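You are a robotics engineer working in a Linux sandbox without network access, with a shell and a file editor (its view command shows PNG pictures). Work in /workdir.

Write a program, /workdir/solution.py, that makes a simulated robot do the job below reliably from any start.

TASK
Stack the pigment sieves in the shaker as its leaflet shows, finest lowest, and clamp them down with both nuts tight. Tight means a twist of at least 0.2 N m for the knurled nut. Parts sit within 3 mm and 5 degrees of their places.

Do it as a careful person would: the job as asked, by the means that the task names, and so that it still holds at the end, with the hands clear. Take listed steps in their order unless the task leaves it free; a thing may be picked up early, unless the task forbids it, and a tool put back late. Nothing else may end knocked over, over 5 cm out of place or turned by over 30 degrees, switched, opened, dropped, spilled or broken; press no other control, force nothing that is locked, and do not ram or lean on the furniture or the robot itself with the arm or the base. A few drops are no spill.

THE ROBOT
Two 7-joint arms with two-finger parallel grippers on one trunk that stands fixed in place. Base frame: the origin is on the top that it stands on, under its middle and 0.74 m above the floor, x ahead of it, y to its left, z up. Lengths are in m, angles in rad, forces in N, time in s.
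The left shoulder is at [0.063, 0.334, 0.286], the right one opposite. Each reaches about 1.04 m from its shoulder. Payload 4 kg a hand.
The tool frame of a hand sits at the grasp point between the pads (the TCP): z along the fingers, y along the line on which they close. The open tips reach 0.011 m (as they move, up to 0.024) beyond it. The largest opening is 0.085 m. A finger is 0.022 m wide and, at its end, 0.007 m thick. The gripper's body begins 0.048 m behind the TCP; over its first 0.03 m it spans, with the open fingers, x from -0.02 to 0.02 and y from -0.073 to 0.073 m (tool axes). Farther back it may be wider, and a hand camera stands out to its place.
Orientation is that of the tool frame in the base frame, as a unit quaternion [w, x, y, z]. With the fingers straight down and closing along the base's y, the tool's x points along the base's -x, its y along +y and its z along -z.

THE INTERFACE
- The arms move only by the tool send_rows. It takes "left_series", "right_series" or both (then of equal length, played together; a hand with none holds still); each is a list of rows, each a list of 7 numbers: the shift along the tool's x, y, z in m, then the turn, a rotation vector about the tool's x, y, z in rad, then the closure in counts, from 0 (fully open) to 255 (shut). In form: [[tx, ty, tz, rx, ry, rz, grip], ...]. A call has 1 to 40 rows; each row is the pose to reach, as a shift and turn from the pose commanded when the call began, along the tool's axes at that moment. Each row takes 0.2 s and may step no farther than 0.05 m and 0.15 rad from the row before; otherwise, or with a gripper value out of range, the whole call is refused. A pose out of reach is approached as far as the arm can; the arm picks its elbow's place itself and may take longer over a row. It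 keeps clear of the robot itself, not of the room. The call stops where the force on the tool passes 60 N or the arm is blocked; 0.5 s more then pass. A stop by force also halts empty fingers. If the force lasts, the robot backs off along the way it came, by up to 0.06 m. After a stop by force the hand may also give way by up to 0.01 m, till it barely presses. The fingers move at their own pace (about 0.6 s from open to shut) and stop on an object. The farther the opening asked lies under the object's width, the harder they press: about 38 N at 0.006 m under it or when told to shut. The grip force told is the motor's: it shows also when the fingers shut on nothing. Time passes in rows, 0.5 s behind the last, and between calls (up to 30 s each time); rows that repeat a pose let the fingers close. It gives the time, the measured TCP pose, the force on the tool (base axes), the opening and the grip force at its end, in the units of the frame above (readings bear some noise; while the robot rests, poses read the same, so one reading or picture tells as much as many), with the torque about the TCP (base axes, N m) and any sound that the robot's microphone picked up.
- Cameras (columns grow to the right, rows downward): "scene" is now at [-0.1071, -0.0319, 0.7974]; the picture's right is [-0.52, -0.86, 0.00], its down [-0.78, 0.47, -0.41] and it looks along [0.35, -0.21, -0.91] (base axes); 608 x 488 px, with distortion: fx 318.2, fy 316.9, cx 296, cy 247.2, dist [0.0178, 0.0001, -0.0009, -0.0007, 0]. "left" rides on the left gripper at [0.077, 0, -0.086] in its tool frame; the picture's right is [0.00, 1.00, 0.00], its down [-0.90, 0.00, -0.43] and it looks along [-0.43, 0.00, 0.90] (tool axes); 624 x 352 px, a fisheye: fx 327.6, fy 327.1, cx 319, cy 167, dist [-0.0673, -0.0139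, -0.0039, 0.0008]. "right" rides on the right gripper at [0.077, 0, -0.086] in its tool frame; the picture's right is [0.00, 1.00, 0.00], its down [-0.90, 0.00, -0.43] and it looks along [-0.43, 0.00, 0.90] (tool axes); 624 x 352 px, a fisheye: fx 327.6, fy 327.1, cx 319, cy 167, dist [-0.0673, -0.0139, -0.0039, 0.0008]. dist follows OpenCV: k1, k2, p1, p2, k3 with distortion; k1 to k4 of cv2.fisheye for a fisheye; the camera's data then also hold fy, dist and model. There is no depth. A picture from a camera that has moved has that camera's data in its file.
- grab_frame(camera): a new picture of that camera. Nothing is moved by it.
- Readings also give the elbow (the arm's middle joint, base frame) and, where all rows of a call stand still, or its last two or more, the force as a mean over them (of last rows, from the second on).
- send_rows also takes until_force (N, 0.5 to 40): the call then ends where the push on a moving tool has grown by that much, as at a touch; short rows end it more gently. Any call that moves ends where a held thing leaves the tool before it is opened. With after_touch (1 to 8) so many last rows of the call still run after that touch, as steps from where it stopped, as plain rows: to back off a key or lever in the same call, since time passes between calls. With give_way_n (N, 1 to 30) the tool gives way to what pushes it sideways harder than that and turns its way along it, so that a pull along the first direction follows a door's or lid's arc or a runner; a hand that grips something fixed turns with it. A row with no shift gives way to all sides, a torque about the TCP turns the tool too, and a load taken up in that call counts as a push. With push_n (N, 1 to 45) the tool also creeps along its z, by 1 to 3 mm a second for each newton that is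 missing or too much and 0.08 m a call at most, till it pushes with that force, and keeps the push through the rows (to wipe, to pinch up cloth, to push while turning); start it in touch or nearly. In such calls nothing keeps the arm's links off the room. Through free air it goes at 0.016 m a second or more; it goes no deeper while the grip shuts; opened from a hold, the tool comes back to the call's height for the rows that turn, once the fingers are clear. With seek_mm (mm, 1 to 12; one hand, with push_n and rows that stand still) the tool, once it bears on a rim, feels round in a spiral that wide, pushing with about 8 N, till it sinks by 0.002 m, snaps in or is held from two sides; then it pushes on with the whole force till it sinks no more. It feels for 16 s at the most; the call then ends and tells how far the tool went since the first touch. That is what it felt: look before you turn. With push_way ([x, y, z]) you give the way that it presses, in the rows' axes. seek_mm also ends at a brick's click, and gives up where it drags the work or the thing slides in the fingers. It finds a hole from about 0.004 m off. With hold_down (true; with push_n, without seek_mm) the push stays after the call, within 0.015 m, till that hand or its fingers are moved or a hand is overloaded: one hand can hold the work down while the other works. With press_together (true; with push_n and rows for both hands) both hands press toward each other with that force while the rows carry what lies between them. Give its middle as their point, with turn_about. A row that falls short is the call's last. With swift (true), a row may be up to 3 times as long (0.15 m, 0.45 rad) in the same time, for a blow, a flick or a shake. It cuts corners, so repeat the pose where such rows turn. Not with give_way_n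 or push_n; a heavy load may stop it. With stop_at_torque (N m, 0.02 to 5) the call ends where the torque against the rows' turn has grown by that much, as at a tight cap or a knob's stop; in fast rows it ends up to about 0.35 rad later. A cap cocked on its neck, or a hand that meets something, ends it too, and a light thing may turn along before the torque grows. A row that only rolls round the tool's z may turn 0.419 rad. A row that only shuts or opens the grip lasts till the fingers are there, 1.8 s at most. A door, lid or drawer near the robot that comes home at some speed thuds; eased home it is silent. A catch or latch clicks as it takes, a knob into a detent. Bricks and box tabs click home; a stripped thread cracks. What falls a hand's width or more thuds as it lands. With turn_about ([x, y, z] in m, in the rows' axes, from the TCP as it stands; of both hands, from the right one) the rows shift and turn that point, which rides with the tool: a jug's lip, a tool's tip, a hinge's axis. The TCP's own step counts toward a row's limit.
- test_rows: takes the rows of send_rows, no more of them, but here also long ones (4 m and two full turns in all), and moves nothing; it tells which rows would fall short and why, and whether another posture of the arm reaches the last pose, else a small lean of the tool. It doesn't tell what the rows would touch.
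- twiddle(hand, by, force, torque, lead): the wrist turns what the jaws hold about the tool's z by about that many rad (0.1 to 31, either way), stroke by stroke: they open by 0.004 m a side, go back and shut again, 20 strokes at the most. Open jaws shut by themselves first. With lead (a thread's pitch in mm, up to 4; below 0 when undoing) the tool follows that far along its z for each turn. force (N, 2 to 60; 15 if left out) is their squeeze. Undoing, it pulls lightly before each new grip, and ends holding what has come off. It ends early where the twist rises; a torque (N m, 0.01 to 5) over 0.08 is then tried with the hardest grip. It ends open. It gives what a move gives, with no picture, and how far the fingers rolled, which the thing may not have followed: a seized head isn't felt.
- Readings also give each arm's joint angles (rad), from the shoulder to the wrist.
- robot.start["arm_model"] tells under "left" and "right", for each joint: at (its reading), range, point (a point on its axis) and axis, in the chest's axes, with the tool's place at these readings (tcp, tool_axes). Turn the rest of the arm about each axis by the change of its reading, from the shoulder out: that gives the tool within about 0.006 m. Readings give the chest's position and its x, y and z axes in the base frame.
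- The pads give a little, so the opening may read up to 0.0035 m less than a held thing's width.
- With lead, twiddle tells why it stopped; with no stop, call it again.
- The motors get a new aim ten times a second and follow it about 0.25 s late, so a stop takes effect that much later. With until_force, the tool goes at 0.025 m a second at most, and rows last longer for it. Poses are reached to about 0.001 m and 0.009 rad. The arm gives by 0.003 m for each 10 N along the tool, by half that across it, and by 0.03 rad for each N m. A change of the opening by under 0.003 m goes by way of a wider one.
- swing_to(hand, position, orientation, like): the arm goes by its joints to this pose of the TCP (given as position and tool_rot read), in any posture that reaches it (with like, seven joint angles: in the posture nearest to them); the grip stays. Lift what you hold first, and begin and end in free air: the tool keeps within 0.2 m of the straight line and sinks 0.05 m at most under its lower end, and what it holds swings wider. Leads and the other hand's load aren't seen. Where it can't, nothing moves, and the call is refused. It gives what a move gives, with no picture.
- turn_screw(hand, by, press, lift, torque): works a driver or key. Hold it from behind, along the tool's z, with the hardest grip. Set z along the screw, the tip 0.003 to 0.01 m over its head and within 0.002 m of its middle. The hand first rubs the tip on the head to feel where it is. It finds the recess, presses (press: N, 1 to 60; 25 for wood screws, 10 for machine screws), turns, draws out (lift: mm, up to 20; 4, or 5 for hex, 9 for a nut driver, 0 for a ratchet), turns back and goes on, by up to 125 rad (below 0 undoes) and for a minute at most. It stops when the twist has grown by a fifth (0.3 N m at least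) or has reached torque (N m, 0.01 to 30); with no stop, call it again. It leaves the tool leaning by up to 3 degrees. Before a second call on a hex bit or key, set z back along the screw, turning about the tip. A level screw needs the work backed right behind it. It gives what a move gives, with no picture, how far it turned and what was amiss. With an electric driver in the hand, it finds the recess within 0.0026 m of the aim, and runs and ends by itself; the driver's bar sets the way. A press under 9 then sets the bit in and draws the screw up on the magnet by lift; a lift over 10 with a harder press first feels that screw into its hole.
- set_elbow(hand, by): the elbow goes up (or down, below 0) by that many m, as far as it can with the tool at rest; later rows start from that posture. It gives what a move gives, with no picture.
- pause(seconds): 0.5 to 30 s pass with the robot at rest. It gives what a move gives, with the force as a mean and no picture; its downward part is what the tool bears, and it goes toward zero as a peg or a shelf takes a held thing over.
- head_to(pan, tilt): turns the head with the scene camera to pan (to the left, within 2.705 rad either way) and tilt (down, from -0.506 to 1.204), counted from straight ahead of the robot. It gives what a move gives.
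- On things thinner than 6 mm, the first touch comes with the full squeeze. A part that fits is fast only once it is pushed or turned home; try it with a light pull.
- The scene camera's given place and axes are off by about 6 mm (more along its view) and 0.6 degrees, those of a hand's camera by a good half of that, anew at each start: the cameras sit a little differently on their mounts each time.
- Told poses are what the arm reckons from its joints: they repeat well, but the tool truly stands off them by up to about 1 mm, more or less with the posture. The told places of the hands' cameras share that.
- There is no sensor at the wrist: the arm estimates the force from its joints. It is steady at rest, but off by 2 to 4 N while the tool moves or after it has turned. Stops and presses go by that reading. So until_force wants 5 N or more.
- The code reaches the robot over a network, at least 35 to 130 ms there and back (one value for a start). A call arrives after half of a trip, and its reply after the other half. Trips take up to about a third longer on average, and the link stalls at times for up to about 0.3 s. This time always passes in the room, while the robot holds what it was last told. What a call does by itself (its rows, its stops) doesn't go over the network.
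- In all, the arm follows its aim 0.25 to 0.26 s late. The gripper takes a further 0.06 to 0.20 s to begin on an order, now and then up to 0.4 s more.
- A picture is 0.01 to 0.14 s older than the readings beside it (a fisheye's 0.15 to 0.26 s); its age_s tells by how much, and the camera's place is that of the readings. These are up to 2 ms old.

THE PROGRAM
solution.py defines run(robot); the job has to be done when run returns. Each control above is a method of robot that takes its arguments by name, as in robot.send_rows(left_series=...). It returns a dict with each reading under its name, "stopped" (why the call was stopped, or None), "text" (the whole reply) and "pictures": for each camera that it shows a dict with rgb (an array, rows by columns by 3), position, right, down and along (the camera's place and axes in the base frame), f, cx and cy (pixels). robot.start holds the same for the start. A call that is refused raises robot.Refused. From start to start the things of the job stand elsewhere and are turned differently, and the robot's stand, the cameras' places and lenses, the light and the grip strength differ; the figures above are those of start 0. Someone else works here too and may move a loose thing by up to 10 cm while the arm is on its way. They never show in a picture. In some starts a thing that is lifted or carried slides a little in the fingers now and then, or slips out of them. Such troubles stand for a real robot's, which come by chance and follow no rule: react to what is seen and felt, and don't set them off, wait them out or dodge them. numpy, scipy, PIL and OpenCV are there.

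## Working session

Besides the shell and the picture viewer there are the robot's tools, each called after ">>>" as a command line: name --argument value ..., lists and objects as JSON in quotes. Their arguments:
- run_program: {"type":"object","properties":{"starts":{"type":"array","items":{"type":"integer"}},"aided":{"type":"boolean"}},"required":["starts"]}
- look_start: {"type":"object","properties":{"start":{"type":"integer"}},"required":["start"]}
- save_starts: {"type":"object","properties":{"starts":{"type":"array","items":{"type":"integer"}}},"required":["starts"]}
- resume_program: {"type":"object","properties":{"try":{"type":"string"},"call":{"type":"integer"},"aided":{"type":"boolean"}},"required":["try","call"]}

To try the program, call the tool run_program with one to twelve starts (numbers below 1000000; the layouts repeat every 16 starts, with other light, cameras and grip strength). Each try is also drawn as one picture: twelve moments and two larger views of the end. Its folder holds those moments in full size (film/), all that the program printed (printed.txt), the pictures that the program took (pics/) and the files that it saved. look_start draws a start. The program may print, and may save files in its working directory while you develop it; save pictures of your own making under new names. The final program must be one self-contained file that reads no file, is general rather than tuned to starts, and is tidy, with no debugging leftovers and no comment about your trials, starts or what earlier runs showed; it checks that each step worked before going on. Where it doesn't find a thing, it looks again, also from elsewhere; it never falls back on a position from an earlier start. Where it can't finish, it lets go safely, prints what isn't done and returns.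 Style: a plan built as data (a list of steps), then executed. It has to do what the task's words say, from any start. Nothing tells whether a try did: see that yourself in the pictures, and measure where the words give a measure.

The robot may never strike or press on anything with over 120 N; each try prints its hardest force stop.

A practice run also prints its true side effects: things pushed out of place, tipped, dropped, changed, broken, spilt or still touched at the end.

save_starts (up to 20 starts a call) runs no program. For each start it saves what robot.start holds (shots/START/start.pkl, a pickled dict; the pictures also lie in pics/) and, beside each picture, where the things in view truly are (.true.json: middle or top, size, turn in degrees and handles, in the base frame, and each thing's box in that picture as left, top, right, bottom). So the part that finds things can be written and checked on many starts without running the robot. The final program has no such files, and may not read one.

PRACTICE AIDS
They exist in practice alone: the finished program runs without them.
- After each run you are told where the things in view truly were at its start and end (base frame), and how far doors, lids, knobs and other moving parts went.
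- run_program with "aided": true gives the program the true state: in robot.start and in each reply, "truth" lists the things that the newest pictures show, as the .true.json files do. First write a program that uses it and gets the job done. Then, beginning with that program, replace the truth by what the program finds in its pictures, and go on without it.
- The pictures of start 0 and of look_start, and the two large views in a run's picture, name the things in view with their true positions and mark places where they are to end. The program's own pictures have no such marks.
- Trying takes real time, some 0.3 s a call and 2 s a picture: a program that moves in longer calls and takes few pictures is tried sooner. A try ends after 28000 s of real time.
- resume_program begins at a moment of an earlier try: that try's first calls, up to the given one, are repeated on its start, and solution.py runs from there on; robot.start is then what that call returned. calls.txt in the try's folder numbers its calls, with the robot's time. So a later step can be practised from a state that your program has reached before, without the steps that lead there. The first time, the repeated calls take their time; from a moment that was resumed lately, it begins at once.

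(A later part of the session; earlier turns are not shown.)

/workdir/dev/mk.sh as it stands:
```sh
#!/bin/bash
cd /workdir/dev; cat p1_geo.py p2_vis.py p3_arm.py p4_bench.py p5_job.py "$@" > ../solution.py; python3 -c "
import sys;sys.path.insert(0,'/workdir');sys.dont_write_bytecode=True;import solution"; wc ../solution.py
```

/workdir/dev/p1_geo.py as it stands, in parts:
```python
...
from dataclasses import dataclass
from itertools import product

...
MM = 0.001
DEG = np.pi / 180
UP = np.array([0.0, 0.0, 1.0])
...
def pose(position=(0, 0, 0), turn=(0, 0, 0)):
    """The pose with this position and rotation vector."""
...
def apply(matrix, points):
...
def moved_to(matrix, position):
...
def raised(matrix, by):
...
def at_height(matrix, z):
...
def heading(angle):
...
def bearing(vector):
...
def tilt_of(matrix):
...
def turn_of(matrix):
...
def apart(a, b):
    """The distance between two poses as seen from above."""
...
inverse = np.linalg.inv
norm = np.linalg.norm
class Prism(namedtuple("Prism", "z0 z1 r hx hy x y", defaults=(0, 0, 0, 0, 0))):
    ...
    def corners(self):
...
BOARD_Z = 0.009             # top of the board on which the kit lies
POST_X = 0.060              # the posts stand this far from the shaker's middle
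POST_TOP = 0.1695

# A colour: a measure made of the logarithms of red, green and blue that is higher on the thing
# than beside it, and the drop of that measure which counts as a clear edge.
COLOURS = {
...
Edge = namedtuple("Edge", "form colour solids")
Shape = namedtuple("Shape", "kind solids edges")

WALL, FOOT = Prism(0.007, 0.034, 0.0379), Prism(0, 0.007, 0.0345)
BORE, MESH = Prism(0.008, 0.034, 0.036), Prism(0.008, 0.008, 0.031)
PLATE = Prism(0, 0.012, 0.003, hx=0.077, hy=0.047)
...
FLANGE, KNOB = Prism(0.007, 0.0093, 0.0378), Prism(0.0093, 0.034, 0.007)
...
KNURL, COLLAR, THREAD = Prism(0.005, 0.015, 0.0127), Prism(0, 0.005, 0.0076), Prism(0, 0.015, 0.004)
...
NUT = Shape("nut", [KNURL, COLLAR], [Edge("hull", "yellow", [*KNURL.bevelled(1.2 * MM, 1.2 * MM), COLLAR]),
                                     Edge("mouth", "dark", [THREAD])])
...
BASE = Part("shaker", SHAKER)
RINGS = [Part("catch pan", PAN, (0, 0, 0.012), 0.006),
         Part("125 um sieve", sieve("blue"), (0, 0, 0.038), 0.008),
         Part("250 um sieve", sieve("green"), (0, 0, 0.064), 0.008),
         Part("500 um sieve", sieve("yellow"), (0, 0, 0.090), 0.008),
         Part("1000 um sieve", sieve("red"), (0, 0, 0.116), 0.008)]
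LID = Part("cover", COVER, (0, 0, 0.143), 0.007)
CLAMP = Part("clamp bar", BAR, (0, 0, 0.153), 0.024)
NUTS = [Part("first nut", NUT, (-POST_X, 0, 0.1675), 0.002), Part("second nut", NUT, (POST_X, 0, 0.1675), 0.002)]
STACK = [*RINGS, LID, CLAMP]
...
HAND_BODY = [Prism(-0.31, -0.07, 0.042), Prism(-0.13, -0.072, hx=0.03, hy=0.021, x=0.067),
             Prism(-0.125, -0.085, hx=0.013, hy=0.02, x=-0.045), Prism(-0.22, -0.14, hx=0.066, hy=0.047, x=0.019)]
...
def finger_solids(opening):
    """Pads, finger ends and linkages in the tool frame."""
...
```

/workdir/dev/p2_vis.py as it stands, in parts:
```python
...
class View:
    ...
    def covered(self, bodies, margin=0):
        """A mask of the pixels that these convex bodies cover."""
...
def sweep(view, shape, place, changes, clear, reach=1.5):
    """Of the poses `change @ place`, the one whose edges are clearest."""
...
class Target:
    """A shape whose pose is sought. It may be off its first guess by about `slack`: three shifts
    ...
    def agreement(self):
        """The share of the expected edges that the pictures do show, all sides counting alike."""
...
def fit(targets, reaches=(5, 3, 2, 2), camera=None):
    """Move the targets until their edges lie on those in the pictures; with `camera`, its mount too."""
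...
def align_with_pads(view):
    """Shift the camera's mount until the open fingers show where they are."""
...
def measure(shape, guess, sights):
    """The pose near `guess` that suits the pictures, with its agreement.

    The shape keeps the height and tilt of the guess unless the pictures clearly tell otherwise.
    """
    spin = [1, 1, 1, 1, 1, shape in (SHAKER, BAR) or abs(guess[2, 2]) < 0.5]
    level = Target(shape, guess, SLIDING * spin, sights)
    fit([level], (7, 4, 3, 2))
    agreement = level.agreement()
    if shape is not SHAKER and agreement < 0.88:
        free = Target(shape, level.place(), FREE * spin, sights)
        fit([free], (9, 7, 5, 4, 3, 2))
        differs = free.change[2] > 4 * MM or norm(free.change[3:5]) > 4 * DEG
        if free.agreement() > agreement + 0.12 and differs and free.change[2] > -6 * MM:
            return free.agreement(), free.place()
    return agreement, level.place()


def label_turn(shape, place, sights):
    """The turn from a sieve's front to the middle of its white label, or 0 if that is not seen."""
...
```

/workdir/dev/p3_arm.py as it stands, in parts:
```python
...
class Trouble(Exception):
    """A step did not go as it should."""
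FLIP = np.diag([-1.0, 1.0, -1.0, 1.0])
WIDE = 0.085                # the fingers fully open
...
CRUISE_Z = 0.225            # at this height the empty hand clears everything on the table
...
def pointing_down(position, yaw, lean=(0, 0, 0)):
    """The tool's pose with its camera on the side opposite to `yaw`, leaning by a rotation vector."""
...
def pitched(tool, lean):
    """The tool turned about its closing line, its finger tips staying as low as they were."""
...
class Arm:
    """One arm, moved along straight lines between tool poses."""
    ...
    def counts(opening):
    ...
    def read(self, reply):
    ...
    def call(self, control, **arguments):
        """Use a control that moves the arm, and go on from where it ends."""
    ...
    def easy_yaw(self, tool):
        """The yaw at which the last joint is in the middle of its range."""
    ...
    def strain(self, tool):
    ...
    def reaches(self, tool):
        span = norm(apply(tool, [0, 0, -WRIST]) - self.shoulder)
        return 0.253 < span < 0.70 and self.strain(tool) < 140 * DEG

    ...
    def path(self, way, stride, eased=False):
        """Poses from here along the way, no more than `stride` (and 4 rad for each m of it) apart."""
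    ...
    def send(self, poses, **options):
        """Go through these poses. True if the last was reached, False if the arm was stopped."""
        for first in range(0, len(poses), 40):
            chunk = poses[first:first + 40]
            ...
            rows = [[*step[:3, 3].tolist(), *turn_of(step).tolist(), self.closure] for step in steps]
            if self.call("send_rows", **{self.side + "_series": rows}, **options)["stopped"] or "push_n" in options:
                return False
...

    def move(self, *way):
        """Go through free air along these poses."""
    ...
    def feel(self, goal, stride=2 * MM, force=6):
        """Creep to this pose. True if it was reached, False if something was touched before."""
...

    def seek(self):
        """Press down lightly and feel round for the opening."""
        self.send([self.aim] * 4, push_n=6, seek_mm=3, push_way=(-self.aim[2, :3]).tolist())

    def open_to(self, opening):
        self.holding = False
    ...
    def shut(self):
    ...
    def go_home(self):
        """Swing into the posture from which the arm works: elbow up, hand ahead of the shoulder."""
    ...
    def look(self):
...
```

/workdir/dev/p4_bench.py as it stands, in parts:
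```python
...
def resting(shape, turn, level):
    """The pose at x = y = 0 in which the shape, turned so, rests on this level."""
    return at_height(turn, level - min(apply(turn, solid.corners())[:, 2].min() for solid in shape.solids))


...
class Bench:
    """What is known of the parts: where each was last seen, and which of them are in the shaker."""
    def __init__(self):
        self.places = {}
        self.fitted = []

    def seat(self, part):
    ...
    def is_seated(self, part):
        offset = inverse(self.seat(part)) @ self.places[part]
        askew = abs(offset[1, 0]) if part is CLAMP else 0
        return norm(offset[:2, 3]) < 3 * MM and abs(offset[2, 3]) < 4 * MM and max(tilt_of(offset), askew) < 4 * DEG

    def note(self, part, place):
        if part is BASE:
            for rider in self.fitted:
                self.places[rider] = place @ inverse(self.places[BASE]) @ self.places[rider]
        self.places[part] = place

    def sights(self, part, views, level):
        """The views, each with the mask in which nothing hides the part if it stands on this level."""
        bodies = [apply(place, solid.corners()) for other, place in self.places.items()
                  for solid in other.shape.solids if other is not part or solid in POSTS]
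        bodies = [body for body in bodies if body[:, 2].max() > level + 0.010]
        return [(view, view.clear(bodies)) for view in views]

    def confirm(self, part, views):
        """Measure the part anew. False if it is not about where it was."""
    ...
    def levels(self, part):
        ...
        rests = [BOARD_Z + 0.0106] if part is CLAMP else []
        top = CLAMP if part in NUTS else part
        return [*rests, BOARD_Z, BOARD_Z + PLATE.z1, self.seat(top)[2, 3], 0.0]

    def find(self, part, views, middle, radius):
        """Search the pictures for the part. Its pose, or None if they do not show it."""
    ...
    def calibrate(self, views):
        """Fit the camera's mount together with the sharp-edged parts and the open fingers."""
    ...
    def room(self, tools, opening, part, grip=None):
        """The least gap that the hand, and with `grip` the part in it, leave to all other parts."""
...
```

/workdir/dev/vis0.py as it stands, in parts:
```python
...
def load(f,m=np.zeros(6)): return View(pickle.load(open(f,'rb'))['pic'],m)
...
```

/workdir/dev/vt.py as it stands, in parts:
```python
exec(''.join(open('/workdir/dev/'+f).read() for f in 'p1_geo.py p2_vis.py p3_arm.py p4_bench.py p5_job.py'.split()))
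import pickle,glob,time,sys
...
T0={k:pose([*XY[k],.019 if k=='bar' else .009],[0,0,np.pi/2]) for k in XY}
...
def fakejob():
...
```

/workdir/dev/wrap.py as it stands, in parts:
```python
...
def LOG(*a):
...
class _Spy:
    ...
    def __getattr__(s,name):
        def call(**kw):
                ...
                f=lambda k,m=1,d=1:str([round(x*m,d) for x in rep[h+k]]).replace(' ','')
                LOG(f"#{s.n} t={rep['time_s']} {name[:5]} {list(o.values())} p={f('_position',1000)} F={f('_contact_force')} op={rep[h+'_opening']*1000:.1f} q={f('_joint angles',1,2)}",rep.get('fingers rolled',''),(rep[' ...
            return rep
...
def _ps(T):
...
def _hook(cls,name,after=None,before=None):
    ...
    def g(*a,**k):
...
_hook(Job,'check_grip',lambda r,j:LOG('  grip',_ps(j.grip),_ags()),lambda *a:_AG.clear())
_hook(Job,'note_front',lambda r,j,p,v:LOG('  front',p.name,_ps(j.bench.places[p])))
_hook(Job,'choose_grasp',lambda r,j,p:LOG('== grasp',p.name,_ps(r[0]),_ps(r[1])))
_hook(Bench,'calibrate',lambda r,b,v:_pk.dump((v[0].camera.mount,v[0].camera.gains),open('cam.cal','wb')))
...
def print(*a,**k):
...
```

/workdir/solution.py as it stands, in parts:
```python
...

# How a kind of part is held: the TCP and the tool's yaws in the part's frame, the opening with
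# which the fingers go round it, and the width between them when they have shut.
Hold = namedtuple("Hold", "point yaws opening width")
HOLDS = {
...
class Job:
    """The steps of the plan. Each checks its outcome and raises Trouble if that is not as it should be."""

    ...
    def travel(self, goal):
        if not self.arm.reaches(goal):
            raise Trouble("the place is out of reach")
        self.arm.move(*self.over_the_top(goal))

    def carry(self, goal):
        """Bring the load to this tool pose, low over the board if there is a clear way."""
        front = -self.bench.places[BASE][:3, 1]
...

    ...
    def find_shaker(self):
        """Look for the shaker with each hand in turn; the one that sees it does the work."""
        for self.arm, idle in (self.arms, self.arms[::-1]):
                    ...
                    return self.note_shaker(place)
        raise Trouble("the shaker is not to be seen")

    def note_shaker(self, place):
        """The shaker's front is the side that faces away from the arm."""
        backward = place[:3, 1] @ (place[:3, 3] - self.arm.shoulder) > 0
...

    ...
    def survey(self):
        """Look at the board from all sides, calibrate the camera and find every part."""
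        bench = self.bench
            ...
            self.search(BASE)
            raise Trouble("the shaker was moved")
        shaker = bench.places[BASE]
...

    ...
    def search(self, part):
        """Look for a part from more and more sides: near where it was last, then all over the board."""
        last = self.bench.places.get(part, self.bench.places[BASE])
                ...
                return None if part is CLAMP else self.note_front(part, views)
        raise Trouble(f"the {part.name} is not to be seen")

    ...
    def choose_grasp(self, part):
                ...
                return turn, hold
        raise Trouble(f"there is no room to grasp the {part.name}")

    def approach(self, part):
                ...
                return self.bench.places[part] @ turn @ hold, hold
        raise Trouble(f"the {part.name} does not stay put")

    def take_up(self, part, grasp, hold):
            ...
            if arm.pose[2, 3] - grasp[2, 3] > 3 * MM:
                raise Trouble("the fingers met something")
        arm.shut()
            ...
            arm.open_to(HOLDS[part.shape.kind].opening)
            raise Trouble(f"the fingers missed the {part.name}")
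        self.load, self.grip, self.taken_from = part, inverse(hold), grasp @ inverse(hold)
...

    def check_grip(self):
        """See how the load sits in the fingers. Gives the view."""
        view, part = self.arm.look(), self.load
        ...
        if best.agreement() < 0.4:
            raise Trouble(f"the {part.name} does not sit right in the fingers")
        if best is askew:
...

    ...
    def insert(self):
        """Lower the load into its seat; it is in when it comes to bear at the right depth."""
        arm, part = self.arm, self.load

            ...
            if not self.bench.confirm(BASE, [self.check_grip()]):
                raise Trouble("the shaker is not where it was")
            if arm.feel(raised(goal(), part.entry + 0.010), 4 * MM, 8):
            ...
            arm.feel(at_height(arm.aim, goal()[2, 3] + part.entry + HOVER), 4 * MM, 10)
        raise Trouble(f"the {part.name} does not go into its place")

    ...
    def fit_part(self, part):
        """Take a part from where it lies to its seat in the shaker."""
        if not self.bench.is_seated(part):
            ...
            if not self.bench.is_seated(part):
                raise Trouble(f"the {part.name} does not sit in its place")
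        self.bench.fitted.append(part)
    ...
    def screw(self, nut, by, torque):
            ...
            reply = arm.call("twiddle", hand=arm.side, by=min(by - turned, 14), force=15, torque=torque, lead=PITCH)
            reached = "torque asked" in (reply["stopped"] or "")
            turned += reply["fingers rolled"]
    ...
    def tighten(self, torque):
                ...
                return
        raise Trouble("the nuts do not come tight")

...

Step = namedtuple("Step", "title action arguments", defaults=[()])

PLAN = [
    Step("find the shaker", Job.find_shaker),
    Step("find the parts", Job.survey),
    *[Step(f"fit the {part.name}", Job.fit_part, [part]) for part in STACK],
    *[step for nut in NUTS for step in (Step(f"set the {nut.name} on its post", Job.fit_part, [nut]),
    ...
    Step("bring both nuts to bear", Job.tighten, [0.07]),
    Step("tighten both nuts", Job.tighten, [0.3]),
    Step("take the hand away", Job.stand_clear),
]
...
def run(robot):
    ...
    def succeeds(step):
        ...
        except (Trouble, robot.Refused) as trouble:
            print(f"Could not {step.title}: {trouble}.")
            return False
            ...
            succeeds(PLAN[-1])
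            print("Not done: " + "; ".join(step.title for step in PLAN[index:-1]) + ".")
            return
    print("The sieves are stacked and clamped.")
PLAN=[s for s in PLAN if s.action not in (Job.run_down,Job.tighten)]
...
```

View /workdir/v/a.png

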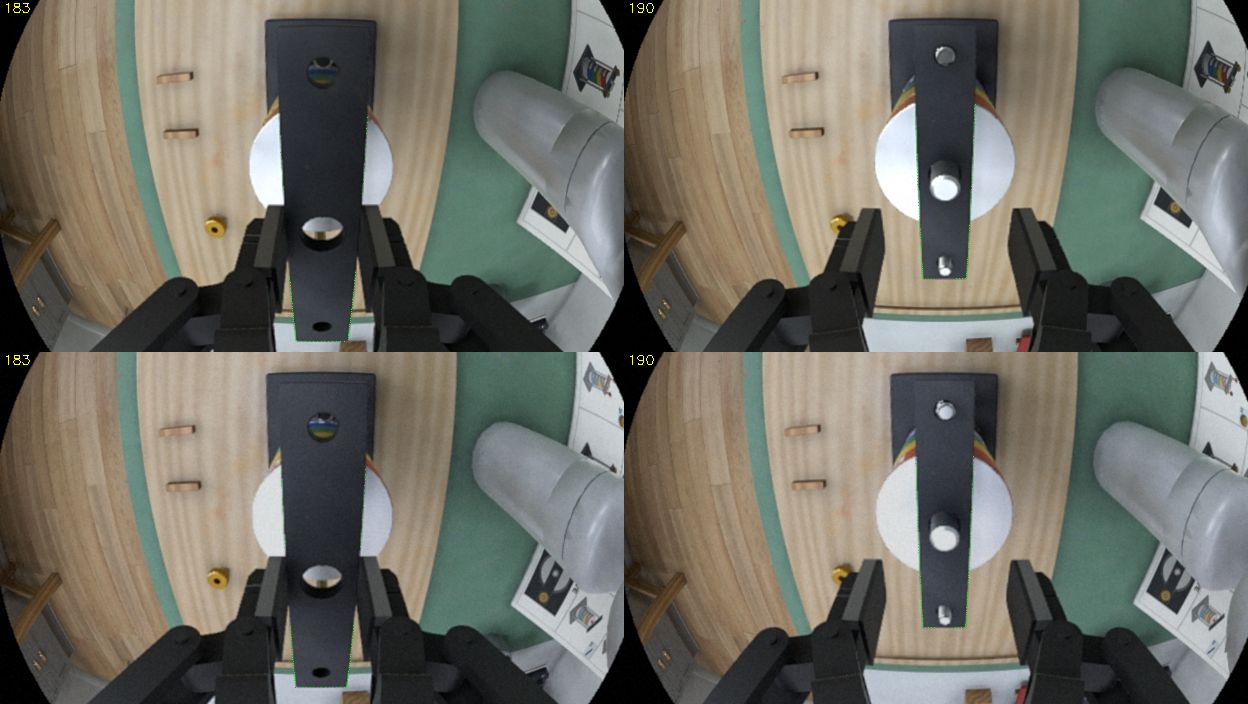

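```bash
cd /workdir/dev && mkdir -p bak1 && cp p?_*.py bak1/ && python3 - <<'EOF'
import re
def sub(f,a,b):
    s=open(f).read();assert s.count(a)==1,(f,a,s.count(a));open(f,'w').write(s.replace(a,b))
# ---- p1
sub('p1_geo.py','''Shape = namedtuple("Shape", "kind solids edges")

''','''

class Shape(namedtuple("Shape", "kind solids edges")):
    def heights(self, place):
        """The heights of the shape's corners at this pose."""
        return apply(place, np.vstack([solid.corners() for solid in self.solids]))[:, 2]


''')
sub('p1_geo.py','''POST_TOP = 0.1695
''','''POST_TOP = 0.1695
PITCH = 1.25 * MM           # of the posts' thread
NUT_TRAVEL = 6.5 * MM       # from the top of its post down to the bar
''')
# ---- p2
sub('p2_vis.py','''        differs = free.change[2] > 4 * MM or norm(free.change[3:5]) > 4 * DEG
        if free.agreement() > agreement + 0.12 and differs and free.change[2] > -6 * MM:
''','''        rise = shape.heights(free.place()) - shape.heights(level.place())
        if free.agreement() > agreement + 0.12 and rise.max() > 4 * MM:
''')
# ---- p3
sub('p3_arm.py','''        return 0.253 < span < 0.70 and self.strain(tool) < 140 * DEG''','''        return 0.253 < span < 0.70 and tilt_of(tool @ FLIP) < 60 * DEG and self.strain(tool) < 140 * DEG''')
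sub('p3_arm.py','''    def seek(self):
        """Press down lightly and feel round for the opening."""
        self.send([self.aim] * 4, push_n=6, seek_mm=3, push_way=(-self.aim[2, :3]).tolist())

''','')
sub('p3_arm.py',''' or "push_n" in options:''',':')
# ---- p4
sub('p4_bench.py','''level - min(apply(turn, solid.corners())[:, 2].min() for solid in shape.solids))''','''level - shape.heights(turn).min())''')
sub('p4_bench.py','''        self.fitted = []
''','''        self.fitted = set()
''')
sub('p4_bench.py','''        offset = inverse(self.seat(part)) @ self.places[part]
        askew = abs(offset[1, 0]) if part is CLAMP else 0
        return norm(offset[:2, 3]) < 3 * MM and abs(offset[2, 3]) < 4 * MM and max(tilt_of(offset), askew) < 4 * DEG
''','''        offset = inverse(self.seat(part)) @ self.places[part]
        angle = max(tilt_of(offset), abs(offset[1, 0]) if part is CLAMP else 0)
        miss = max(norm(offset[:2, 3]) / (3 * MM), abs(offset[2, 3]) / (4 * MM), angle / (4 * DEG))
        return miss < (2.5 if part in NUTS else 1)      # a nut that stays on its post is centred by it

    def is_toppled(self, part):
        return part in NUTS and tilt_of(self.places[part]) > 25 * DEG

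    def highest_loose(self, part):
        """The top of the highest other part that still lies about."""
        return max((other.shape.heights(place).max() for other, place in self.places.items()
                    if other not in (BASE, part, *self.fitted)), default=BOARD_Z)
''')
sub('p4_bench.py','''        return [(view, view.clear(bodies)) for view in views]
''','''        sights = [(view, view.clear(bodies)) for view in views]
        if part is CLAMP:       # the dark bar does not show against the dark plate
            plate, flange = apply(self.places[BASE], PLATE.corners()), apply(self.places[LID], FLANGE.corners())
            for view, clear in sights:
                clear[view.covered([plate], 2) & ~view.covered([flange])] = 0
        return sights
''')
sub('p4_bench.py','''        top = CLAMP if part in NUTS else part
        return [*rests, BOARD_Z, BOARD_Z + PLATE.z1, self.seat(top)[2, 3], 0.0]''','''        beneath = [self.seat(CLAMP)[2, 3]] if part in NUTS else [BOARD_Z + 0.027]
        return [*rests, BOARD_Z, BOARD_Z + PLATE.z1, self.seat(part)[2, 3], *beneath, 0.0]''')
EOF
cat > p5_job.py <<'EOF'


# ---------------------------------------------------------------------------------- handling

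# How a kind of part is held: the TCP and the tool's yaws in the part's frame, the opening with
# which the fingers go round it, and the width between them when they have shut.
Hold = namedtuple("Hold", "point yaws opening width")
HOLDS = {
    "ring": Hold((0, -0.0357, 0.037), (0, np.pi), 0.030, 0.004),
    "cover": Hold((0, 0, 0.036), (np.pi / 2,), 0.042, 0.014),
    "bar": Hold((0, 0, 0.024), (0, np.pi), 0.050, 0.028),
    "nut": Hold((0, 0, 0.027), (np.pi / 2,), 0.040, 0.0255),
}

# One way to move a part: its frame is deemed turned by `turn`, in which the tool has the pose
# `tool`; the part is then to be brought to `goal`.
Grasp = namedtuple("Grasp", "cost turn tool goal")

# Where the hand looks from: x, y and yaw in degrees, in the shaker's frame.
LOOKOUTS = [(-0.10, -0.04, 0), (-0.15, -0.06, 90), (0.15, -0.06, 90), (0.10, -0.04, 180)]

# Where a part is tried, in mm off its seat, until it goes in.
TRIALS = [(0, 0), (0, 1), (0, -1), (1, 0), (-1, 0), (1.4, 1.4), (-1.4, 1.4), (-1.4, -1.4), (1.4, -1.4)]

STANDOFF = 0.075            # a part is looked at from this far above its grasp
HEADROOM = 0.024            # a carried part passes this far over the others
LANE = 0.09                 # and is raised this far in front of its seat
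HOVER = 0.022               # the last look at it is taken this far above its first touch
SNUG, TIGHT = 0.07, 0.3     # twists in N m


class Job:
    """The steps of the plan. Each checks its outcome and raises Trouble if that is not as it should be."""

    def __init__(self, robot):
        self.arms = [Arm(robot, "right"), Arm(robot, "left")]
        self.arm = self.arms[0]
        self.bench = Bench()
        self.nut_spots = []     # where the nuts lay at first: there the board is flat and free
        self.load = None        # the part that was taken up and has not been set down
        self.grip = None        # its pose in the tool frame
        self.taken_from = None

    # ------------------------------------------------------------------ getting about

    def over_the_top(self, goal):
        top = CRUISE_Z + (0.02 if self.arm.holding else 0)
        return [at_height(tool, max(top, tool[2, 3])) for tool in (self.arm.aim, goal)] + [goal]

    def travel(self, goal):
        if not self.arm.reaches(goal):
            raise Trouble("the place is out of reach")
        self.arm.move(*self.over_the_top(goal))

    def carry(self, goal):
        """Bring the load to this tool pose, low over the board if there is a clear way."""
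        arm, front = self.arm, -self.bench.places[BASE][:3, 1]
        entry = pose(LANE * front) @ goal
        low = at_height(entry, arm.aim[2, 3])
        corner = pose(front * (front @ (low - arm.aim)[:3, 3])) @ arm.aim
        for way in ([at_height(goal, arm.aim[2, 3]), goal], [low, entry, goal], [corner, low, entry, goal]):
            tools = arm.path(way, 0.012)
            if all(map(arm.reaches, tools)) and self.bench.room(tools, arm.opening, self.load, self.grip) > 8 * MM:
                return arm.move(*way)
        self.travel(goal)

    def stand_clear(self):
        """Raise the working hand above the table; what it still holds is first lowered until it bears."""
        if self.arm.holding:
            self.arm.feel(at_height(self.arm.aim, BOARD_Z), 4 * MM)
            self.let_go()
        self.arm.move(at_height(self.arm.aim, max(0.32, self.arm.aim[2, 3])))

    # ------------------------------------------------------------------ finding

    def find_shaker(self):
        """Look for the shaker with each hand in turn; the one that sees it does the work."""
        for self.arm, idle in (self.arms, self.arms[::-1]):
            idle.move(at_height(moved_to(idle.aim, idle.shoulder + [0.36, 0, 0]), 0.36))
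            self.stand_clear()
            self.arm.go_home()
            self.arm.open_to(WIDE)
            home = self.arm.aim
            for shift in ((0, 0, 0), (0.08, 0.15, 0), (0.08, -0.15, 0), (0.2, 0, 0)):
                self.arm.move(pose(shift) @ home)
                view = self.arm.look()
                align_with_pads(view)
                place = self.bench.find(BASE, [view], view.hand[:3, 3], 0.35)
                if place is not None:
                    return self.note_shaker(place)
        raise Trouble("the shaker is not to be seen")

    def note_shaker(self, place):
        """The shaker's front is the side that faces away from the arm."""
        backward = place[:3, 1] @ (place[:3, 3] - self.arm.shoulder) > 0
        self.bench.note(BASE, place @ pose(turn=np.pi * UP) if backward else place)

    def note_found(self, part, place, views):
        """Note where a part was found. A sieve's front is its label; other round parts keep the front they had."""
        if part is BASE:
            return self.note_shaker(place)
        if part is not CLAMP:
            before = self.bench.places[part if part in RINGS[1:] and part in self.bench.places else BASE]
            place = place @ pose(turn=bearing(place[:3, :3].T @ before[:3, 0]) * UP)
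        if part in RINGS[1:]:
            place = place @ pose(turn=label_turn(part.shape, place, self.bench.sights(part, views, place[2, 3])) * UP)
        self.bench.note(part, place)

    def lookouts(self):
        tools = [self.bench.places[BASE] @ pointing_down([x, y, 0], yaw * DEG) for x, y, yaw in LOOKOUTS]
        return list(filter(self.arm.reaches, [at_height(tool, CRUISE_Z) for tool in tools]))

    def survey(self):
        """Look at the board from all sides, calibrate the camera and find every part."""
        bench = self.bench
        bench.places = {BASE: bench.places[BASE]}
        views = [self.arm.look()]
        for lookout in self.lookouts():
            self.travel(lookout)
            views.append(self.arm.look())
        bench.calibrate(views)
        if not bench.confirm(BASE, views[-1:]):
            self.search(BASE)
            raise Trouble("the shaker was moved")
        shaker = bench.places[BASE]
        for part in [*RINGS[::-1], LID, CLAMP, *NUTS]:
            place = bench.find(part, views, shaker[:3, 3], 0.42)
            if place is None:
                self.search(part)
            else:
                self.note_found(part, place, views)
        bench.calibrate(views)
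        for part in RINGS:
            self.note_found(part, bench.places[part], views)
        self.nut_spots = sorted(map(bench.places.get, NUTS), key=lambda spot: spot[:3, 3] @ shaker[:3, 0])
        bench.places.update(zip(NUTS, self.nut_spots))

    def search(self, part):
        """Look for a part from more and more sides: near where it was last, then all over the board."""
        last = self.bench.places.get(part, self.bench.places[BASE])
        nearby = [at_height(pointing_down(last[:3, 3] - 0.08 * heading(yaw), yaw), CRUISE_Z)
                  for yaw in self.arm.easy_yaw(last) + np.array([-60, 60, 0]) * DEG]
        views = []
        for lookout in [*filter(self.arm.reaches, nearby), *self.lookouts()]:
            self.travel(lookout)
            self.arm.open_to(WIDE)
            views.append(self.arm.look())
            if len(views) > 1:
                place = self.bench.find(part, views[-3:], last[:3, 3], min(0.1 * len(views), 0.5))
                if place is not None:
                    return self.note_found(part, place, views)
        raise Trouble(f"the {part.name} is not to be seen")

    # ------------------------------------------------------------------ taking up

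    def seating_grasps(self, part):
        """The ways to take a part to its seat. An upright hand and a label to the front cost least."""
        hold, place = HOLDS[part.shape.kind], self.bench.places[part]
        spins = (0, np.pi) if part is CLAMP else np.arange(-180, 180, 15) * DEG
        for spin, yaw, lean in product(spins, hold.yaws, np.array([0, -12, 12, -24, 24]) * DEG):
            turn, tool = pose(turn=spin * UP), pitched(pointing_down(hold.point, yaw), lean)
            cost = 20 * abs(lean) + (part is not CLAMP) * abs(spin) + 0.5 * self.arm.strain(place @ turn @ tool)
            yield Grasp(cost, turn, tool, self.bench.seat(part))

    def righting_grasps(self, nut):
        """The ways to roll a toppled nut toward upright: the hand takes it leaning one way and sets it
        down leaning the other. Failing that, ways to move it to where there is room for this."""
        place, shaker = self.bench.places[nut], self.bench.places[BASE]
        upside_down = tilt_of(place) > 135 * DEG
        knurl = pose((KNURL.z0 + KNURL.z1) / 2 * UP)
        held = [0.0055, 0, 0.022] if upside_down else [-0.0025, 0, 0.0185]      # the knurl in the tool frame

        def leaning(middle, yaw, lean):
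            return pointing_down(middle[:3, 3], yaw) @ pose(turn=[0, lean, 0]) @ inverse(pose(held))

        for side, spot in product(np.arange(0, 360, 15 if upside_down else 180) * DEG, self.nut_spots):
            astray = 0 if upside_down else side     # a nut can only be rolled with its top toward the camera
            outward = bearing(shaker[:3, 0] * (inverse(shaker) @ spot)[0, 3])
            rolls = [] if astray else [(-25 * DEG, min(tilt_of(place), 80 * DEG))]
            for lean, roll in [*rolls, (0, 0), (-25 * DEG, 0)]:
                start = leaning(place @ knurl, bearing(place[:3, 2]) + np.pi + side, lean)
                tool = inverse(place) @ start
                goal = leaning(spot, outward + np.pi + astray, lean + roll) @ inverse(tool)
                cost = 10 * (not roll) + self.arm.strain(start) + apart(place, spot)
                yield Grasp(cost, pose(), tool, raised(goal, BOARD_Z - NUT.heights(goal).min()))

    def choose_grasp(self, part):
        """The cheapest grasp that leaves the hand room where the part lies and where it is to go."""
        def has_room(tool, gap):
            tools = [raised(tool, by) for by in np.linspace(0, STANDOFF, 4)]
            return all(map(self.arm.reaches, tools)) and self.bench.room(tools, opening, part) > gap

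        opening, place = HOLDS[part.shape.kind].opening, self.bench.places[part]
        grasps = self.righting_grasps(part) if self.bench.is_toppled(part) else self.seating_grasps(part)
        for gap, grasp in product((8 * MM, 3 * MM, 0), sorted(grasps, key=lambda grasp: grasp.cost)):
            if has_room(place @ grasp.turn @ grasp.tool, gap) and has_room(grasp.goal @ grasp.tool, 0):
                return grasp
        raise Trouble(f"there is no room to grasp the {part.name}")

    def approach(self, part):
        """Bring the hand over the part and see that the part is still there. Gives the grasp."""
        for _ in range(4):
            grasp, expected = self.choose_grasp(part), self.bench.places[part]
            self.arm.open_to(HOLDS[part.shape.kind].opening)
            self.travel(raised(expected @ grasp.turn @ grasp.tool, STANDOFF))
            if not self.bench.confirm(part, [self.arm.look()]):
                self.search(part)
            elif apart(expected, self.bench.places[part]) < 8 * MM:
                return grasp
        raise Trouble(f"the {part.name} does not stay put")

    def take_up(self, part, grasp):
        arm, hold = self.arm, HOLDS[part.shape.kind]
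        place = self.bench.places[part] @ grasp.turn
        tool = place @ grasp.tool
        if not (arm.feel(raised(tool, 0.035), 5 * MM, 9) and arm.feel(raised(tool, 0.008), 4 * MM, 8) and arm.feel(tool)):
            if arm.pose[2, 3] - tool[2, 3] > 3 * MM:
                raise Trouble("the fingers met something")
        arm.shut()
        if abs(arm.opening - hold.width) > 3 * MM:
            arm.open_to(hold.opening)
            raise Trouble(f"the fingers missed the {part.name}")
        self.load, self.grip, self.taken_from = part, inverse(grasp.tool), place
        arm.move(raised(arm.aim, max(self.bench.highest_loose(part) + HEADROOM - place[2, 3], 0.035)))
        self.check_grip()

    def check_grip(self):
        """See how the load sits in the fingers. Gives the view."""
        view, part = self.arm.look(), self.load
        place = view.hand @ self.grip
        sights = self.bench.sights(part, [view], place[2, 3])
        slid = sweep(view, part.shape, place, [pose(-by * MM * UP) for by in np.arange(-3, 16, 0.5)], sights[0][1], 2)
        pads = view.hand @ pose([0, 0, 0.015])
        plain = Target(part.shape, slid, [0, MM, 5 * MM, 0, 0, DEG * (part is CLAMP)], sights, pads)
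        fit([plain])
        askew = Target(part.shape, plain.place(), [5 * MM, MM, 5 * MM, 2 * DEG, 10 * DEG, 0], sights, pads)
        fit([askew], (9, 7, 5, 3, 2))
        differs = abs(askew.change[0]) > 4 * MM or abs(askew.change[4]) > 4 * DEG
        best = askew if differs and askew.agreement() > plain.agreement() + 0.25 else plain
        change = inverse(place) @ best.place()
        if best.agreement() < 0.4:
            raise Trouble(f"the {part.name} does not sit right in the fingers")
        if best is askew:
            self.grip = self.grip @ change
        elif abs(change[2, 3]) > 2 * MM:
            self.grip = self.grip @ pose(change[2, 3] * UP)
        self.bench.note(part, view.hand @ self.grip)
        return view

    # ------------------------------------------------------------------ setting down

    def let_go(self):
        self.bench.note(self.load, self.arm.pose @ self.grip)
        opening, self.load = HOLDS[self.load.shape.kind].opening, None
        self.arm.open_to(opening)

    def set_down(self, place):
        goal = place @ inverse(self.grip)
        self.carry(raised(goal, 0.025))
        self.arm.feel(raised(goal, -0.006))
        self.let_go()

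    def insert(self):
        """Lower the load into its seat; it is in when it comes to bear at the right depth."""
        arm, part = self.arm, self.load
        self.carry(raised(self.bench.seat(part) @ inverse(self.grip), part.entry + HOVER))
        for x, y in TRIALS:
            if not self.bench.confirm(BASE, [self.check_grip()]):
                raise Trouble("the shaker is not where it was")
            goal = self.bench.seat(part) @ pose([x * MM, y * MM, 0]) @ inverse(self.grip)
            if arm.feel(raised(goal, part.entry + 0.010), 4 * MM, 8) and arm.feel(raised(goal, part.entry + 0.003)):
                if not arm.feel(raised(goal, -0.006)) and arm.pose[2, 3] - goal[2, 3] < min(4 * MM, 0.7 * part.entry):
                    return
            arm.feel(at_height(arm.aim, goal[2, 3] + part.entry + HOVER), 4 * MM, 10)
        raise Trouble(f"the {part.name} does not go into its place")

    def check_seat(self, part):
        """Look down on the shaker and see that the part sits in it."""
        view = self.arm.look()
        if not self.bench.confirm(BASE, [view]):
            self.search(BASE)
        if not (self.bench.confirm(part, [view]) and self.bench.is_seated(part)):
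            self.search(part)
        if not self.bench.is_seated(part):
            self.bench.fitted.discard(part)
            raise Trouble(f"the {part.name} does not sit in its place")

    def recover(self):
        """After trouble: put back what is held, or find what was dropped."""
        if self.load:
            self.arm.shut()
        if self.arm.holding:
            self.set_down(self.taken_from)
            self.search(BASE)
        elif self.load:
            part, self.load = self.load, None
            self.bench.note(part, self.arm.pose @ self.grip)
            self.search(part)
        self.arm.move(self.over_the_top(self.arm.aim)[0])

    def fit_part(self, part):
        """Take a part from where it lies to its seat in the shaker."""
        if not self.bench.is_seated(part):
            self.take_up(part, self.approach(part))
            self.insert()
            self.let_go()
            self.bench.note(part, self.bench.seat(part))
            self.arm.move(raised(self.arm.aim, 0.05))
            self.check_seat(part)
        self.bench.fitted.add(part)

    # ------------------------------------------------------------------ the nuts

    def stand_up(self, nut):
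        for _ in range(5):
            if not self.bench.is_toppled(nut):
                return
            grasp = self.approach(nut)
            if self.bench.is_toppled(nut):
                self.take_up(nut, grasp)
                self.set_down(grasp.goal)
                self.search(nut)
        raise Trouble(f"the {nut.name} does not come to stand upright")

    def nut_tool(self, nut):
        """The tool's pose round a nut on its post, with the finger tips well clear of the bar."""
        hold = HOLDS["nut"]
        middle = at_height(self.bench.seat(nut), self.bench.places[nut][2, 3] + 1.5 * MM)
        return middle @ pointing_down(hold.point, hold.yaws[0])

    def check_nut(self, nut):
        self.arm.open_to(HOLDS["nut"].opening)
        self.travel(raised(self.nut_tool(nut), 0.05))
        self.check_seat(nut)

    def screw(self, nut, by, twist):
        """Turn a nut down its post by this much at most. Gives the turn made, and whether the twist was reached."""
        arm, bench = self.arm, self.bench
        self.check_nut(nut)
        if not (arm.feel(raised(self.nut_tool(nut), 0.014), 5 * MM, 9) and arm.feel(self.nut_tool(nut), 3 * MM, 8)):
            raise Trouble("the fingers met something")
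        reply = arm.call("twiddle", hand=arm.side, by=by, force=15, torque=twist, lead=PITCH / MM)
        turned, reached = reply["fingers rolled"], "torque asked" in (reply["stopped"] or "")
        height = bench.places[nut][2, 3] - turned * PITCH / (2 * np.pi)
        bench.note(nut, at_height(bench.seat(nut), max(height, bench.seat(nut)[2, 3] - NUT_TRAVEL)))
        if reply["stopped"] and not reached:
            raise Trouble(reply["stopped"])
        return turned, reached

    def fit_nut(self, nut):
        """Set a nut on its post and spin it down until it is just short of the bar."""
        self.stand_up(nut)
        self.fit_part(nut)
        for _ in range(6):
            play = self.bench.places[nut][2, 3] - self.bench.seat(nut)[2, 3] + NUT_TRAVEL
            if play < 1.3 * MM:
                return self.check_nut(nut)
            self.screw(nut, min(2 * np.pi * (play - MM) / PITCH, 14), SNUG)
        raise Trouble(f"the {nut.name} binds on its post")

    def bring_to_bear(self, nut):
        if not any(self.screw(nut, 14, SNUG)[1] for _ in range(2)):
            raise Trouble(f"the {nut.name} turns without coming to bear")

    def tighten(self):
        """Tighten the nuts by turns until neither gives any more."""
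        for _ in range(4):
            results = [self.screw(nut, 8, TIGHT) for nut in NUTS]
            if all(reached and turned < 0.6 for turned, reached in results):
                return
        raise Trouble("the nuts do not come tight")

    def inspect(self):
        for nut in NUTS[::-1]:
            self.check_nut(nut)
        self.travel(raised(self.bench.seat(CLAMP) @ pointing_down(HOLDS["bar"].point, 0), 0.05))
        self.check_seat(CLAMP)


# ---------------------------------------------------------------------------------- the plan

Step = namedtuple("Step", "title action arguments", defaults=[()])

PLAN = [
    Step("find the shaker", Job.find_shaker),
    Step("find the parts", Job.survey),
    *[Step(f"fit the {part.name}", Job.fit_part, [part]) for part in STACK],
    *[Step(f"screw on the {nut.name}", Job.fit_nut, [nut]) for nut in NUTS],
    *[Step(f"bring the {nut.name} to bear", Job.bring_to_bear, [nut]) for nut in NUTS],
    Step("tighten both nuts", Job.tighten),
    Step("look the clamp over", Job.inspect),
]
RECOVERY = Step("recover", Job.recover)
RETREAT = Step("take the hand away", Job.stand_clear)
ATTEMPTS = 6


def run(robot):
    job = Job(robot)

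    def succeeds(step):
        try:
            step.action(job, *step.arguments)
            return True
        except (Trouble, robot.Refused) as trouble:
            print(f"Could not {step.title}: {trouble}.")
            return False

    def succeeds_at_last(step):
        for _ in range(ATTEMPTS):
            if succeeds(step):
                return True
            succeeds(RECOVERY)
        return False

    left = list(dropwhile(succeeds_at_last, PLAN))
    succeeds_at_last(RETREAT)
    print("Not done: " + "; ".join(step.title for step in left) + "." if left else "The sieves are stacked and clamped.")
EOF
sed -i 's/^from itertools import product/from itertools import dropwhile, product/' p1_geo.py
python3 - <<'EOF'
s=open('/workdir/dev/wrap.py').read()
s=s.replace("_hook(Job,'note_front',lambda r,j,p,v:LOG('  front',p.name,_ps(j.bench.places[p])))","_hook(Job,'note_found',lambda r,j,p,*v:p in RINGS[1:] and LOG('  front',p.name,_ps(j.bench.places[p])))")
s=s.replace("_ps(r[0]),_ps(r[1])","_ps(r.turn),_ps(r.tool),'->',_ps(r.goal)")
open('/workdir/dev/wrap.py','w').write(s)
EOF
cat > t19.py <<'EOF'
exec(open('vt.py').read())
j=fakejob();b=j.bench;j.nut_spots=[T0['nutR'],T0['nutL']]
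def ps(T): return f"[{T[0,3]*1e3:.0f},{T[1,3]*1e3:.0f},{T[2,3]*1e3:.1f}]y{bearing(T[:3,0])/DEG:.0f}t{tilt_of(T)/DEG:.0f}"
def low(tool,op): return min(apply(tool,s.corners())[:,2].min() for s in finger_solids(op))*1e3-9, min(apply(tool,s.corners())[:,2].min() for s in HAND_BODY)*1e3-9
j.arm.move=lambda *w:print('   way',len(w),*[ps(x) for x in w])
for p in STACK+NUTS[:1]:
    t=time.time();g=j.choose_grasp(p);print(p.name,ps(g.turn),ps(g.tool),round(time.time()-t,1))
    j.load=p;j.grip=inverse(g.tool);j.arm.opening=HOLDS[p.shape.kind].width;pl=b.places[p]
    j.arm.aim=raised(pl@g.turn@g.tool,max(b.highest_loose(p)+HEADROOM-pl[2,3],.035));j.carry(raised(g.goal@g.tool,p.entry+HOVER))
    b.places[p]=b.seat(p);b.fitted.add(p)
n=NUTS[1]
for xy in ((.367,-.293),(.391,-.186),(.34,-.3)):
  for turn in [pose(turn=[np.pi,0,0])]+[pose(turn=a*DEG*UP)@pose(turn=[0,np.pi/2,0]) for a in (0,90,180,270)]:
    b.places[n]=pose([*xy,0])@resting(NUT,turn,BOARD_Z);print(xy,'top',b.places[n][:3,2])
    for k in range(4):
        if not b.is_toppled(n): break
        try: g=j.choose_grasp(n)
        except Trouble as e: print('  ',e);break
        s=b.places[n]@g.tool;e=g.goal@g.tool
        print('   ',ps(s),np.array(low(s,.0255)),'->',ps(e),np.array(low(e,.0255)),ps(g.goal))
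        up=g.goal[:3,2]
        if tilt_of(g.goal)<.5: break
        turn=pose(turn=[np.pi,0,0]) if up[2]<-.7 else pose(turn=bearing(up)*UP)@pose(turn=[0,np.pi/2,0])
        b.places[n]=pose([*g.goal[:2,3],0])@resting(NUT,turn,BOARD_Z)
EOF
python3 t19.py
```

```text
catch pan [0,0,0.0]y0t0 [0,-36,37.0]y-0t180 0.1
   way 4 [397,-85,104.0]y90t180 [397,-330,104.0]y90t180 [397,-330,86.0]y90t180 [307,-330,86.0]y90t180
125 um sieve [0,0,0.0]y0t0 [0,-36,37.0]y180t180 0.1
   way 3 [397,-330,104.0]y-90t180 [397,-330,114.0]y-90t180 [307,-330,114.0]y-90t180
250 um sieve [0,0,0.0]y0t0 [0,-36,37.0]y-0t180 0.1
   way 4 [397,-190,104.0]y90t180 [397,-330,104.0]y90t180 [397,-330,140.0]y90t180 [307,-330,140.0]y90t180
500 um sieve [0,0,0.0]y0t0 [0,-36,37.0]y180t180 0.1
   way 4 [397,-475,104.0]y-90t180 [397,-330,104.0]y-90t180 [397,-330,166.0]y-90t180 [307,-330,166.0]y-90t180
1000 um sieve [0,0,0.0]y0t0 [0,-36,37.0]y-0t180 0.1
   way 3 [397,-330,104.0]y90t180 [397,-330,192.0]y90t180 [307,-330,192.0]y90t180
cover [0,0,0.0]y0t0 [0,0,36.0]y-90t180 0.1
   way 4 [361,-575,86.4]y-0t180 [361,-330,86.4]y-0t180 [361,-330,217.0]y-0t180 [271,-330,217.0]y-0t180
clamp bar [0,0,0.0]y0t0 [0,0,24.0]y-0t180 0.1
   way 3 [416,-330,225.0]y90t180 [271,-330,232.0]y90t180 [271,-330,232.0]y90t180
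first nut [0,0,0.0]y0t0 [0,0,27.0]y-90t180 0.1
   way 3 [361,-390,75.0]y-0t180 [361,-390,227.5]y-0t180 [271,-390,227.5]y-0t180
(0.367, -0.293) top [ 0. -0. -1.]
    [371,-292,36.3]y15t155 [ 1.3  51.52] -> [391,-207,30.5]y90t125 [-1.04 22.71] [391,-196,24.1]y33t100
    [391,-176,37.4]y90t155 [ 2.42 52.64] -> [391,-200,32.8]y90t125 [ 1.32 25.07] [391,-188,10.3]y90t10
(0.367, -0.293) top [1. 0. 0.]
    [387,-293,37.4]y-0t155 [ 2.42 52.64] -> [391,-200,32.8]y90t125 [ 1.32 25.07] [391,-188,10.3]y90t10
(0.367, -0.293) top [0. 1. 0.]
    [367,-273,37.4]y90t155 [ 2.42 52.64] -> [391,-200,32.8]y90t125 [ 1.32 25.07] [391,-188,10.3]y90t10
(0.367, -0.293) top [-1.  0.  0.]
    [367,-293,37.4]y-0t155 [ 2.42 52.64] -> [391,-196,37.4]y-90t155 [ 2.42 52.64] [391,-196,21.7]y90t90
    [391,-176,37.4]y90t155 [ 2.42 52.64] -> [391,-200,32.8]y90t125 [ 1.32 25.07] [391,-188,10.3]y90t10
(0.367, -0.293) top [-0. -1.  0.]
    [367,-293,37.4]y90t155 [ 2.42 52.64] -> [391,-196,37.4]y-90t155 [ 2.42 52.64] [391,-196,21.7]y90t90
    [391,-176,37.4]y90t155 [ 2.42 52.64] -> [391,-200,32.8]y90t125 [ 1.32 25.07] [391,-188,10.3]y90t10
(0.391, -0.186) top [ 0. -0. -1.]
    [395,-184,36.3]y30t155 [ 1.3  51.52] -> [391,-207,30.5]y90t125 [-1.04 22.71] [391,-196,24.1]y17t100
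    [391,-176,37.4]y90t155 [ 2.42 52.64] -> [391,-200,32.8]y90t125 [ 1.32 25.07] [391,-188,10.3]y90t10
(0.391, -0.186) top [1. 0. 0.]
    [411,-186,37.4]y-0t155 [ 2.42 52.64] -> [391,-200,32.8]y90t125 [ 1.32 25.07] [391,-188,10.3]y90t10
(0.391, -0.186) top [0. 1. 0.]
    [391,-166,37.4]y90t155 [ 2.42 52.64] -> [391,-200,32.8]y90t125 [ 1.32 25.07] [391,-188,10.3]y90t10
(0.391, -0.186) top [-1.  0.  0.]
    [391,-186,37.4]y-0t155 [ 2.42 52.64] -> [391,-196,37.4]y-90t155 [ 2.42 52.64] [391,-196,21.7]y90t90
    [391,-176,37.4]y90t155 [ 2.42 52.64] -> [391,-200,32.8]y90t125 [ 1.32 25.07] [391,-188,10.3]y90t10
(0.391, -0.186) top [-0. -1.  0.]
    [391,-206,37.4]y-90t155 [ 2.42 52.64] -> [391,-200,32.8]y90t125 [ 1.32 25.07] [391,-188,10.3]y90t10
(0.34, -0.3) top [ 0. -0. -1.]
    [344,-300,36.3]y-0t155 [ 1.3  51.52] -> [391,-207,30.5]y90t125 [-1.04 22.71] [391,-196,24.1]y90t100
    [391,-176,37.4]y90t155 [ 2.42 52.64] -> [391,-200,32.8]y90t125 [ 1.32 25.07] [391,-188,10.3]y90t10
(0.34, -0.3) top [1. 0. 0.]
    [360,-300,37.4]y-0t155 [ 2.42 52.64] -> [391,-200,32.8]y90t125 [ 1.32 25.07] [391,-188,10.3]y90t10
(0.34, -0.3) top [0. 1. 0.]
   there is no room to grasp the second nut
(0.34, -0.3) top [-1.  0.  0.]
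    [340,-300,37.4]y-0t155 [ 2.42 52.64] -> [391,-196,37.4]y-90t155 [ 2.42 52.64] [391,-196,21.7]y90t90
    [391,-176,37.4]y90t155 [ 2.42 52.64] -> [391,-200,32.8]y90t125 [ 1.32 25.07] [391,-188,10.3]y90t10
(0.34, -0.3) top [-0. -1.  0.]
   there is no room to grasp the second nut
```

```bash
cd /workdir/dev && cat > ed.py <<'EOF'
def sub(f,a,b):
    f='/workdir/dev/'+f;s=open(f).read();assert s.count(a)==1,(f,a,s.count(a));open(f,'w').write(s.replace(a,b))
EOF
python3 - <<'EOF'
import sys;sys.path.insert(0,'/workdir/dev');sys.dont_write_bytecode=True
from ed import sub
f='p5_job.py'
sub(f,'''# `tool`; the part is then to be brought to `goal`.
Grasp = namedtuple("Grasp", "cost turn tool goal")''','''# `tool` and shuts to `width`; the part is then to be brought to `goal`.
Grasp = namedtuple("Grasp", "cost turn tool width goal")''')
sub(f,'yield Grasp(cost, turn, tool, self.bench.seat(part))','yield Grasp(cost, turn, tool, hold.width, self.bench.seat(part))')
sub(f,'''        for side, spot in product(np.arange(0, 360, 15 if upside_down else 180) * DEG, self.nut_spots):
            astray = 0 if upside_down else side     # a nut can only be rolled with its top toward the camera
''','''        for side, spot in product(np.arange(0, 360, 15 if upside_down else 90) * DEG, self.nut_spots):
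            astray = 0 if upside_down else side     # a nut can only be rolled with its top toward the camera
            width = KNURL.z1 if abs(np.sin(astray)) > 0.5 else 2 * KNURL.r
''')
sub(f,'yield Grasp(cost, pose(), tool, raised(','yield Grasp(cost, pose(), tool, width, raised(')
sub(f,'''        arm, hold = self.arm, HOLDS[part.shape.kind]
        place = self.bench.places[part] @ grasp.turn
''','''        arm, place = self.arm, self.bench.places[part] @ grasp.turn
''')
sub(f,'''        if abs(arm.opening - hold.width) > 3 * MM:
            arm.open_to(hold.opening)''','''        if abs(arm.opening - grasp.width) > 3 * MM:
            arm.open_to(HOLDS[part.shape.kind].opening)''')
EOF
cat > x_drop.py <<'EOF'
# ---- dev only: lets go of parts on the way, to practise the recovery
import zlib as _z
_RNG=None;_TODO={}
_run2=run
def run(robot):
    global _RNG
    _RNG=np.random.default_rng(_z.crc32(robot.start['pictures']['scene']['rgb'].tobytes())+_SEED)
    if _RNG.random()<_SHARE:
        for i in _RNG.choice(7,_NDROP,replace=False): _TODO[STACK[i]]='drop'
        _TODO[NUTS[0]],_TODO[NUTS[1]]=_RNG.permutation(_NUTMODES)
    _run2(robot)
_carry=Job.carry
def _bad_carry(self,goal):
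    mode=_TODO.pop(self.load,None);arm=self.arm
    if not mode: return _carry(self,goal)
    ways=[];arm.move=lambda *w:ways.append(w);_carry(self,goal);del arm.move
    poses=arm.path(ways[0],.03,eased=True);f=_RNG.uniform(.1,_FMAX if mode=='drop' else .3);k=max(1,int(f*len(poses)))
    LOG('## inject',mode,self.load.name,round(f,2),_ps(poses[min(k,len(poses)-1)]@self.grip))
    if mode=='tumble':
        arm.move(poses[k],pitched(raised(poses[k],.01),_RNG.uniform(50,58)*DEG*(1 if abs(poses[k][1,0])>.7 else -1)));poses=[arm.aim]*3;k=0
    poses=poses[:k+3]
    if len(poses)>40: n=len(poses)-40;arm.send(poses[:n]);poses=poses[n:];k-=n
    st=[inverse(arm.aim)@t for t in poses]
    rows=[[*s[:3,3].tolist(),*turn_of(s).tolist(),255 if i<k else arm.counts(arm.opening+.010)] for i,s in enumerate(st)]
    arm.holding=False;arm.call('send_rows',right_series=rows)
    if mode=='tumble': arm.closure=rows[-1][-1];arm.move(raised(arm.aim,.03))
    raise Trouble('injected drop')
Job.carry=_bad_carry
EOF
echo "_SEED=0;_SHARE=.6;_NDROP=2;_FMAX=.7;_NUTMODES=['drop','tumble']" > x_cfg.py; ./mk.sh wrap.py x_cfg.py x_drop.py; python3 t19.py | tail -8
```

```text
 1305  7405 63719 ../solution.py
    [350,-290,37.4]y-0t155 [ 2.42 52.64] -> [401,-186,37.4]y-0t155 [ 2.42 52.64] [391,-196,21.7]y93t90
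    [391,-176,37.4]y90t155 [ 2.42 52.64] -> [391,-200,32.8]y90t125 [ 1.32 25.07] [391,-188,10.3]y90t10
(0.34, -0.3) top [-1.  0.  0.]
    [340,-300,37.4]y-0t155 [ 2.42 52.64] -> [391,-196,37.4]y-90t155 [ 2.42 52.64] [391,-196,21.7]y90t90
    [391,-176,37.4]y90t155 [ 2.42 52.64] -> [391,-200,32.8]y90t125 [ 1.32 25.07] [391,-188,10.3]y90t10
(0.34, -0.3) top [-0. -1.  0.]
    [350,-310,37.4]y-0t155 [ 2.42 52.64] -> [401,-474,37.4]y-0t155 [ 2.42 52.64] [391,-464,21.7]y-93t90
    [391,-484,37.4]y-90t155 [ 2.42 52.64] -> [391,-460,32.8]y-90t125 [ 1.32 25.07] [391,-472,10.3]y-90t10
```

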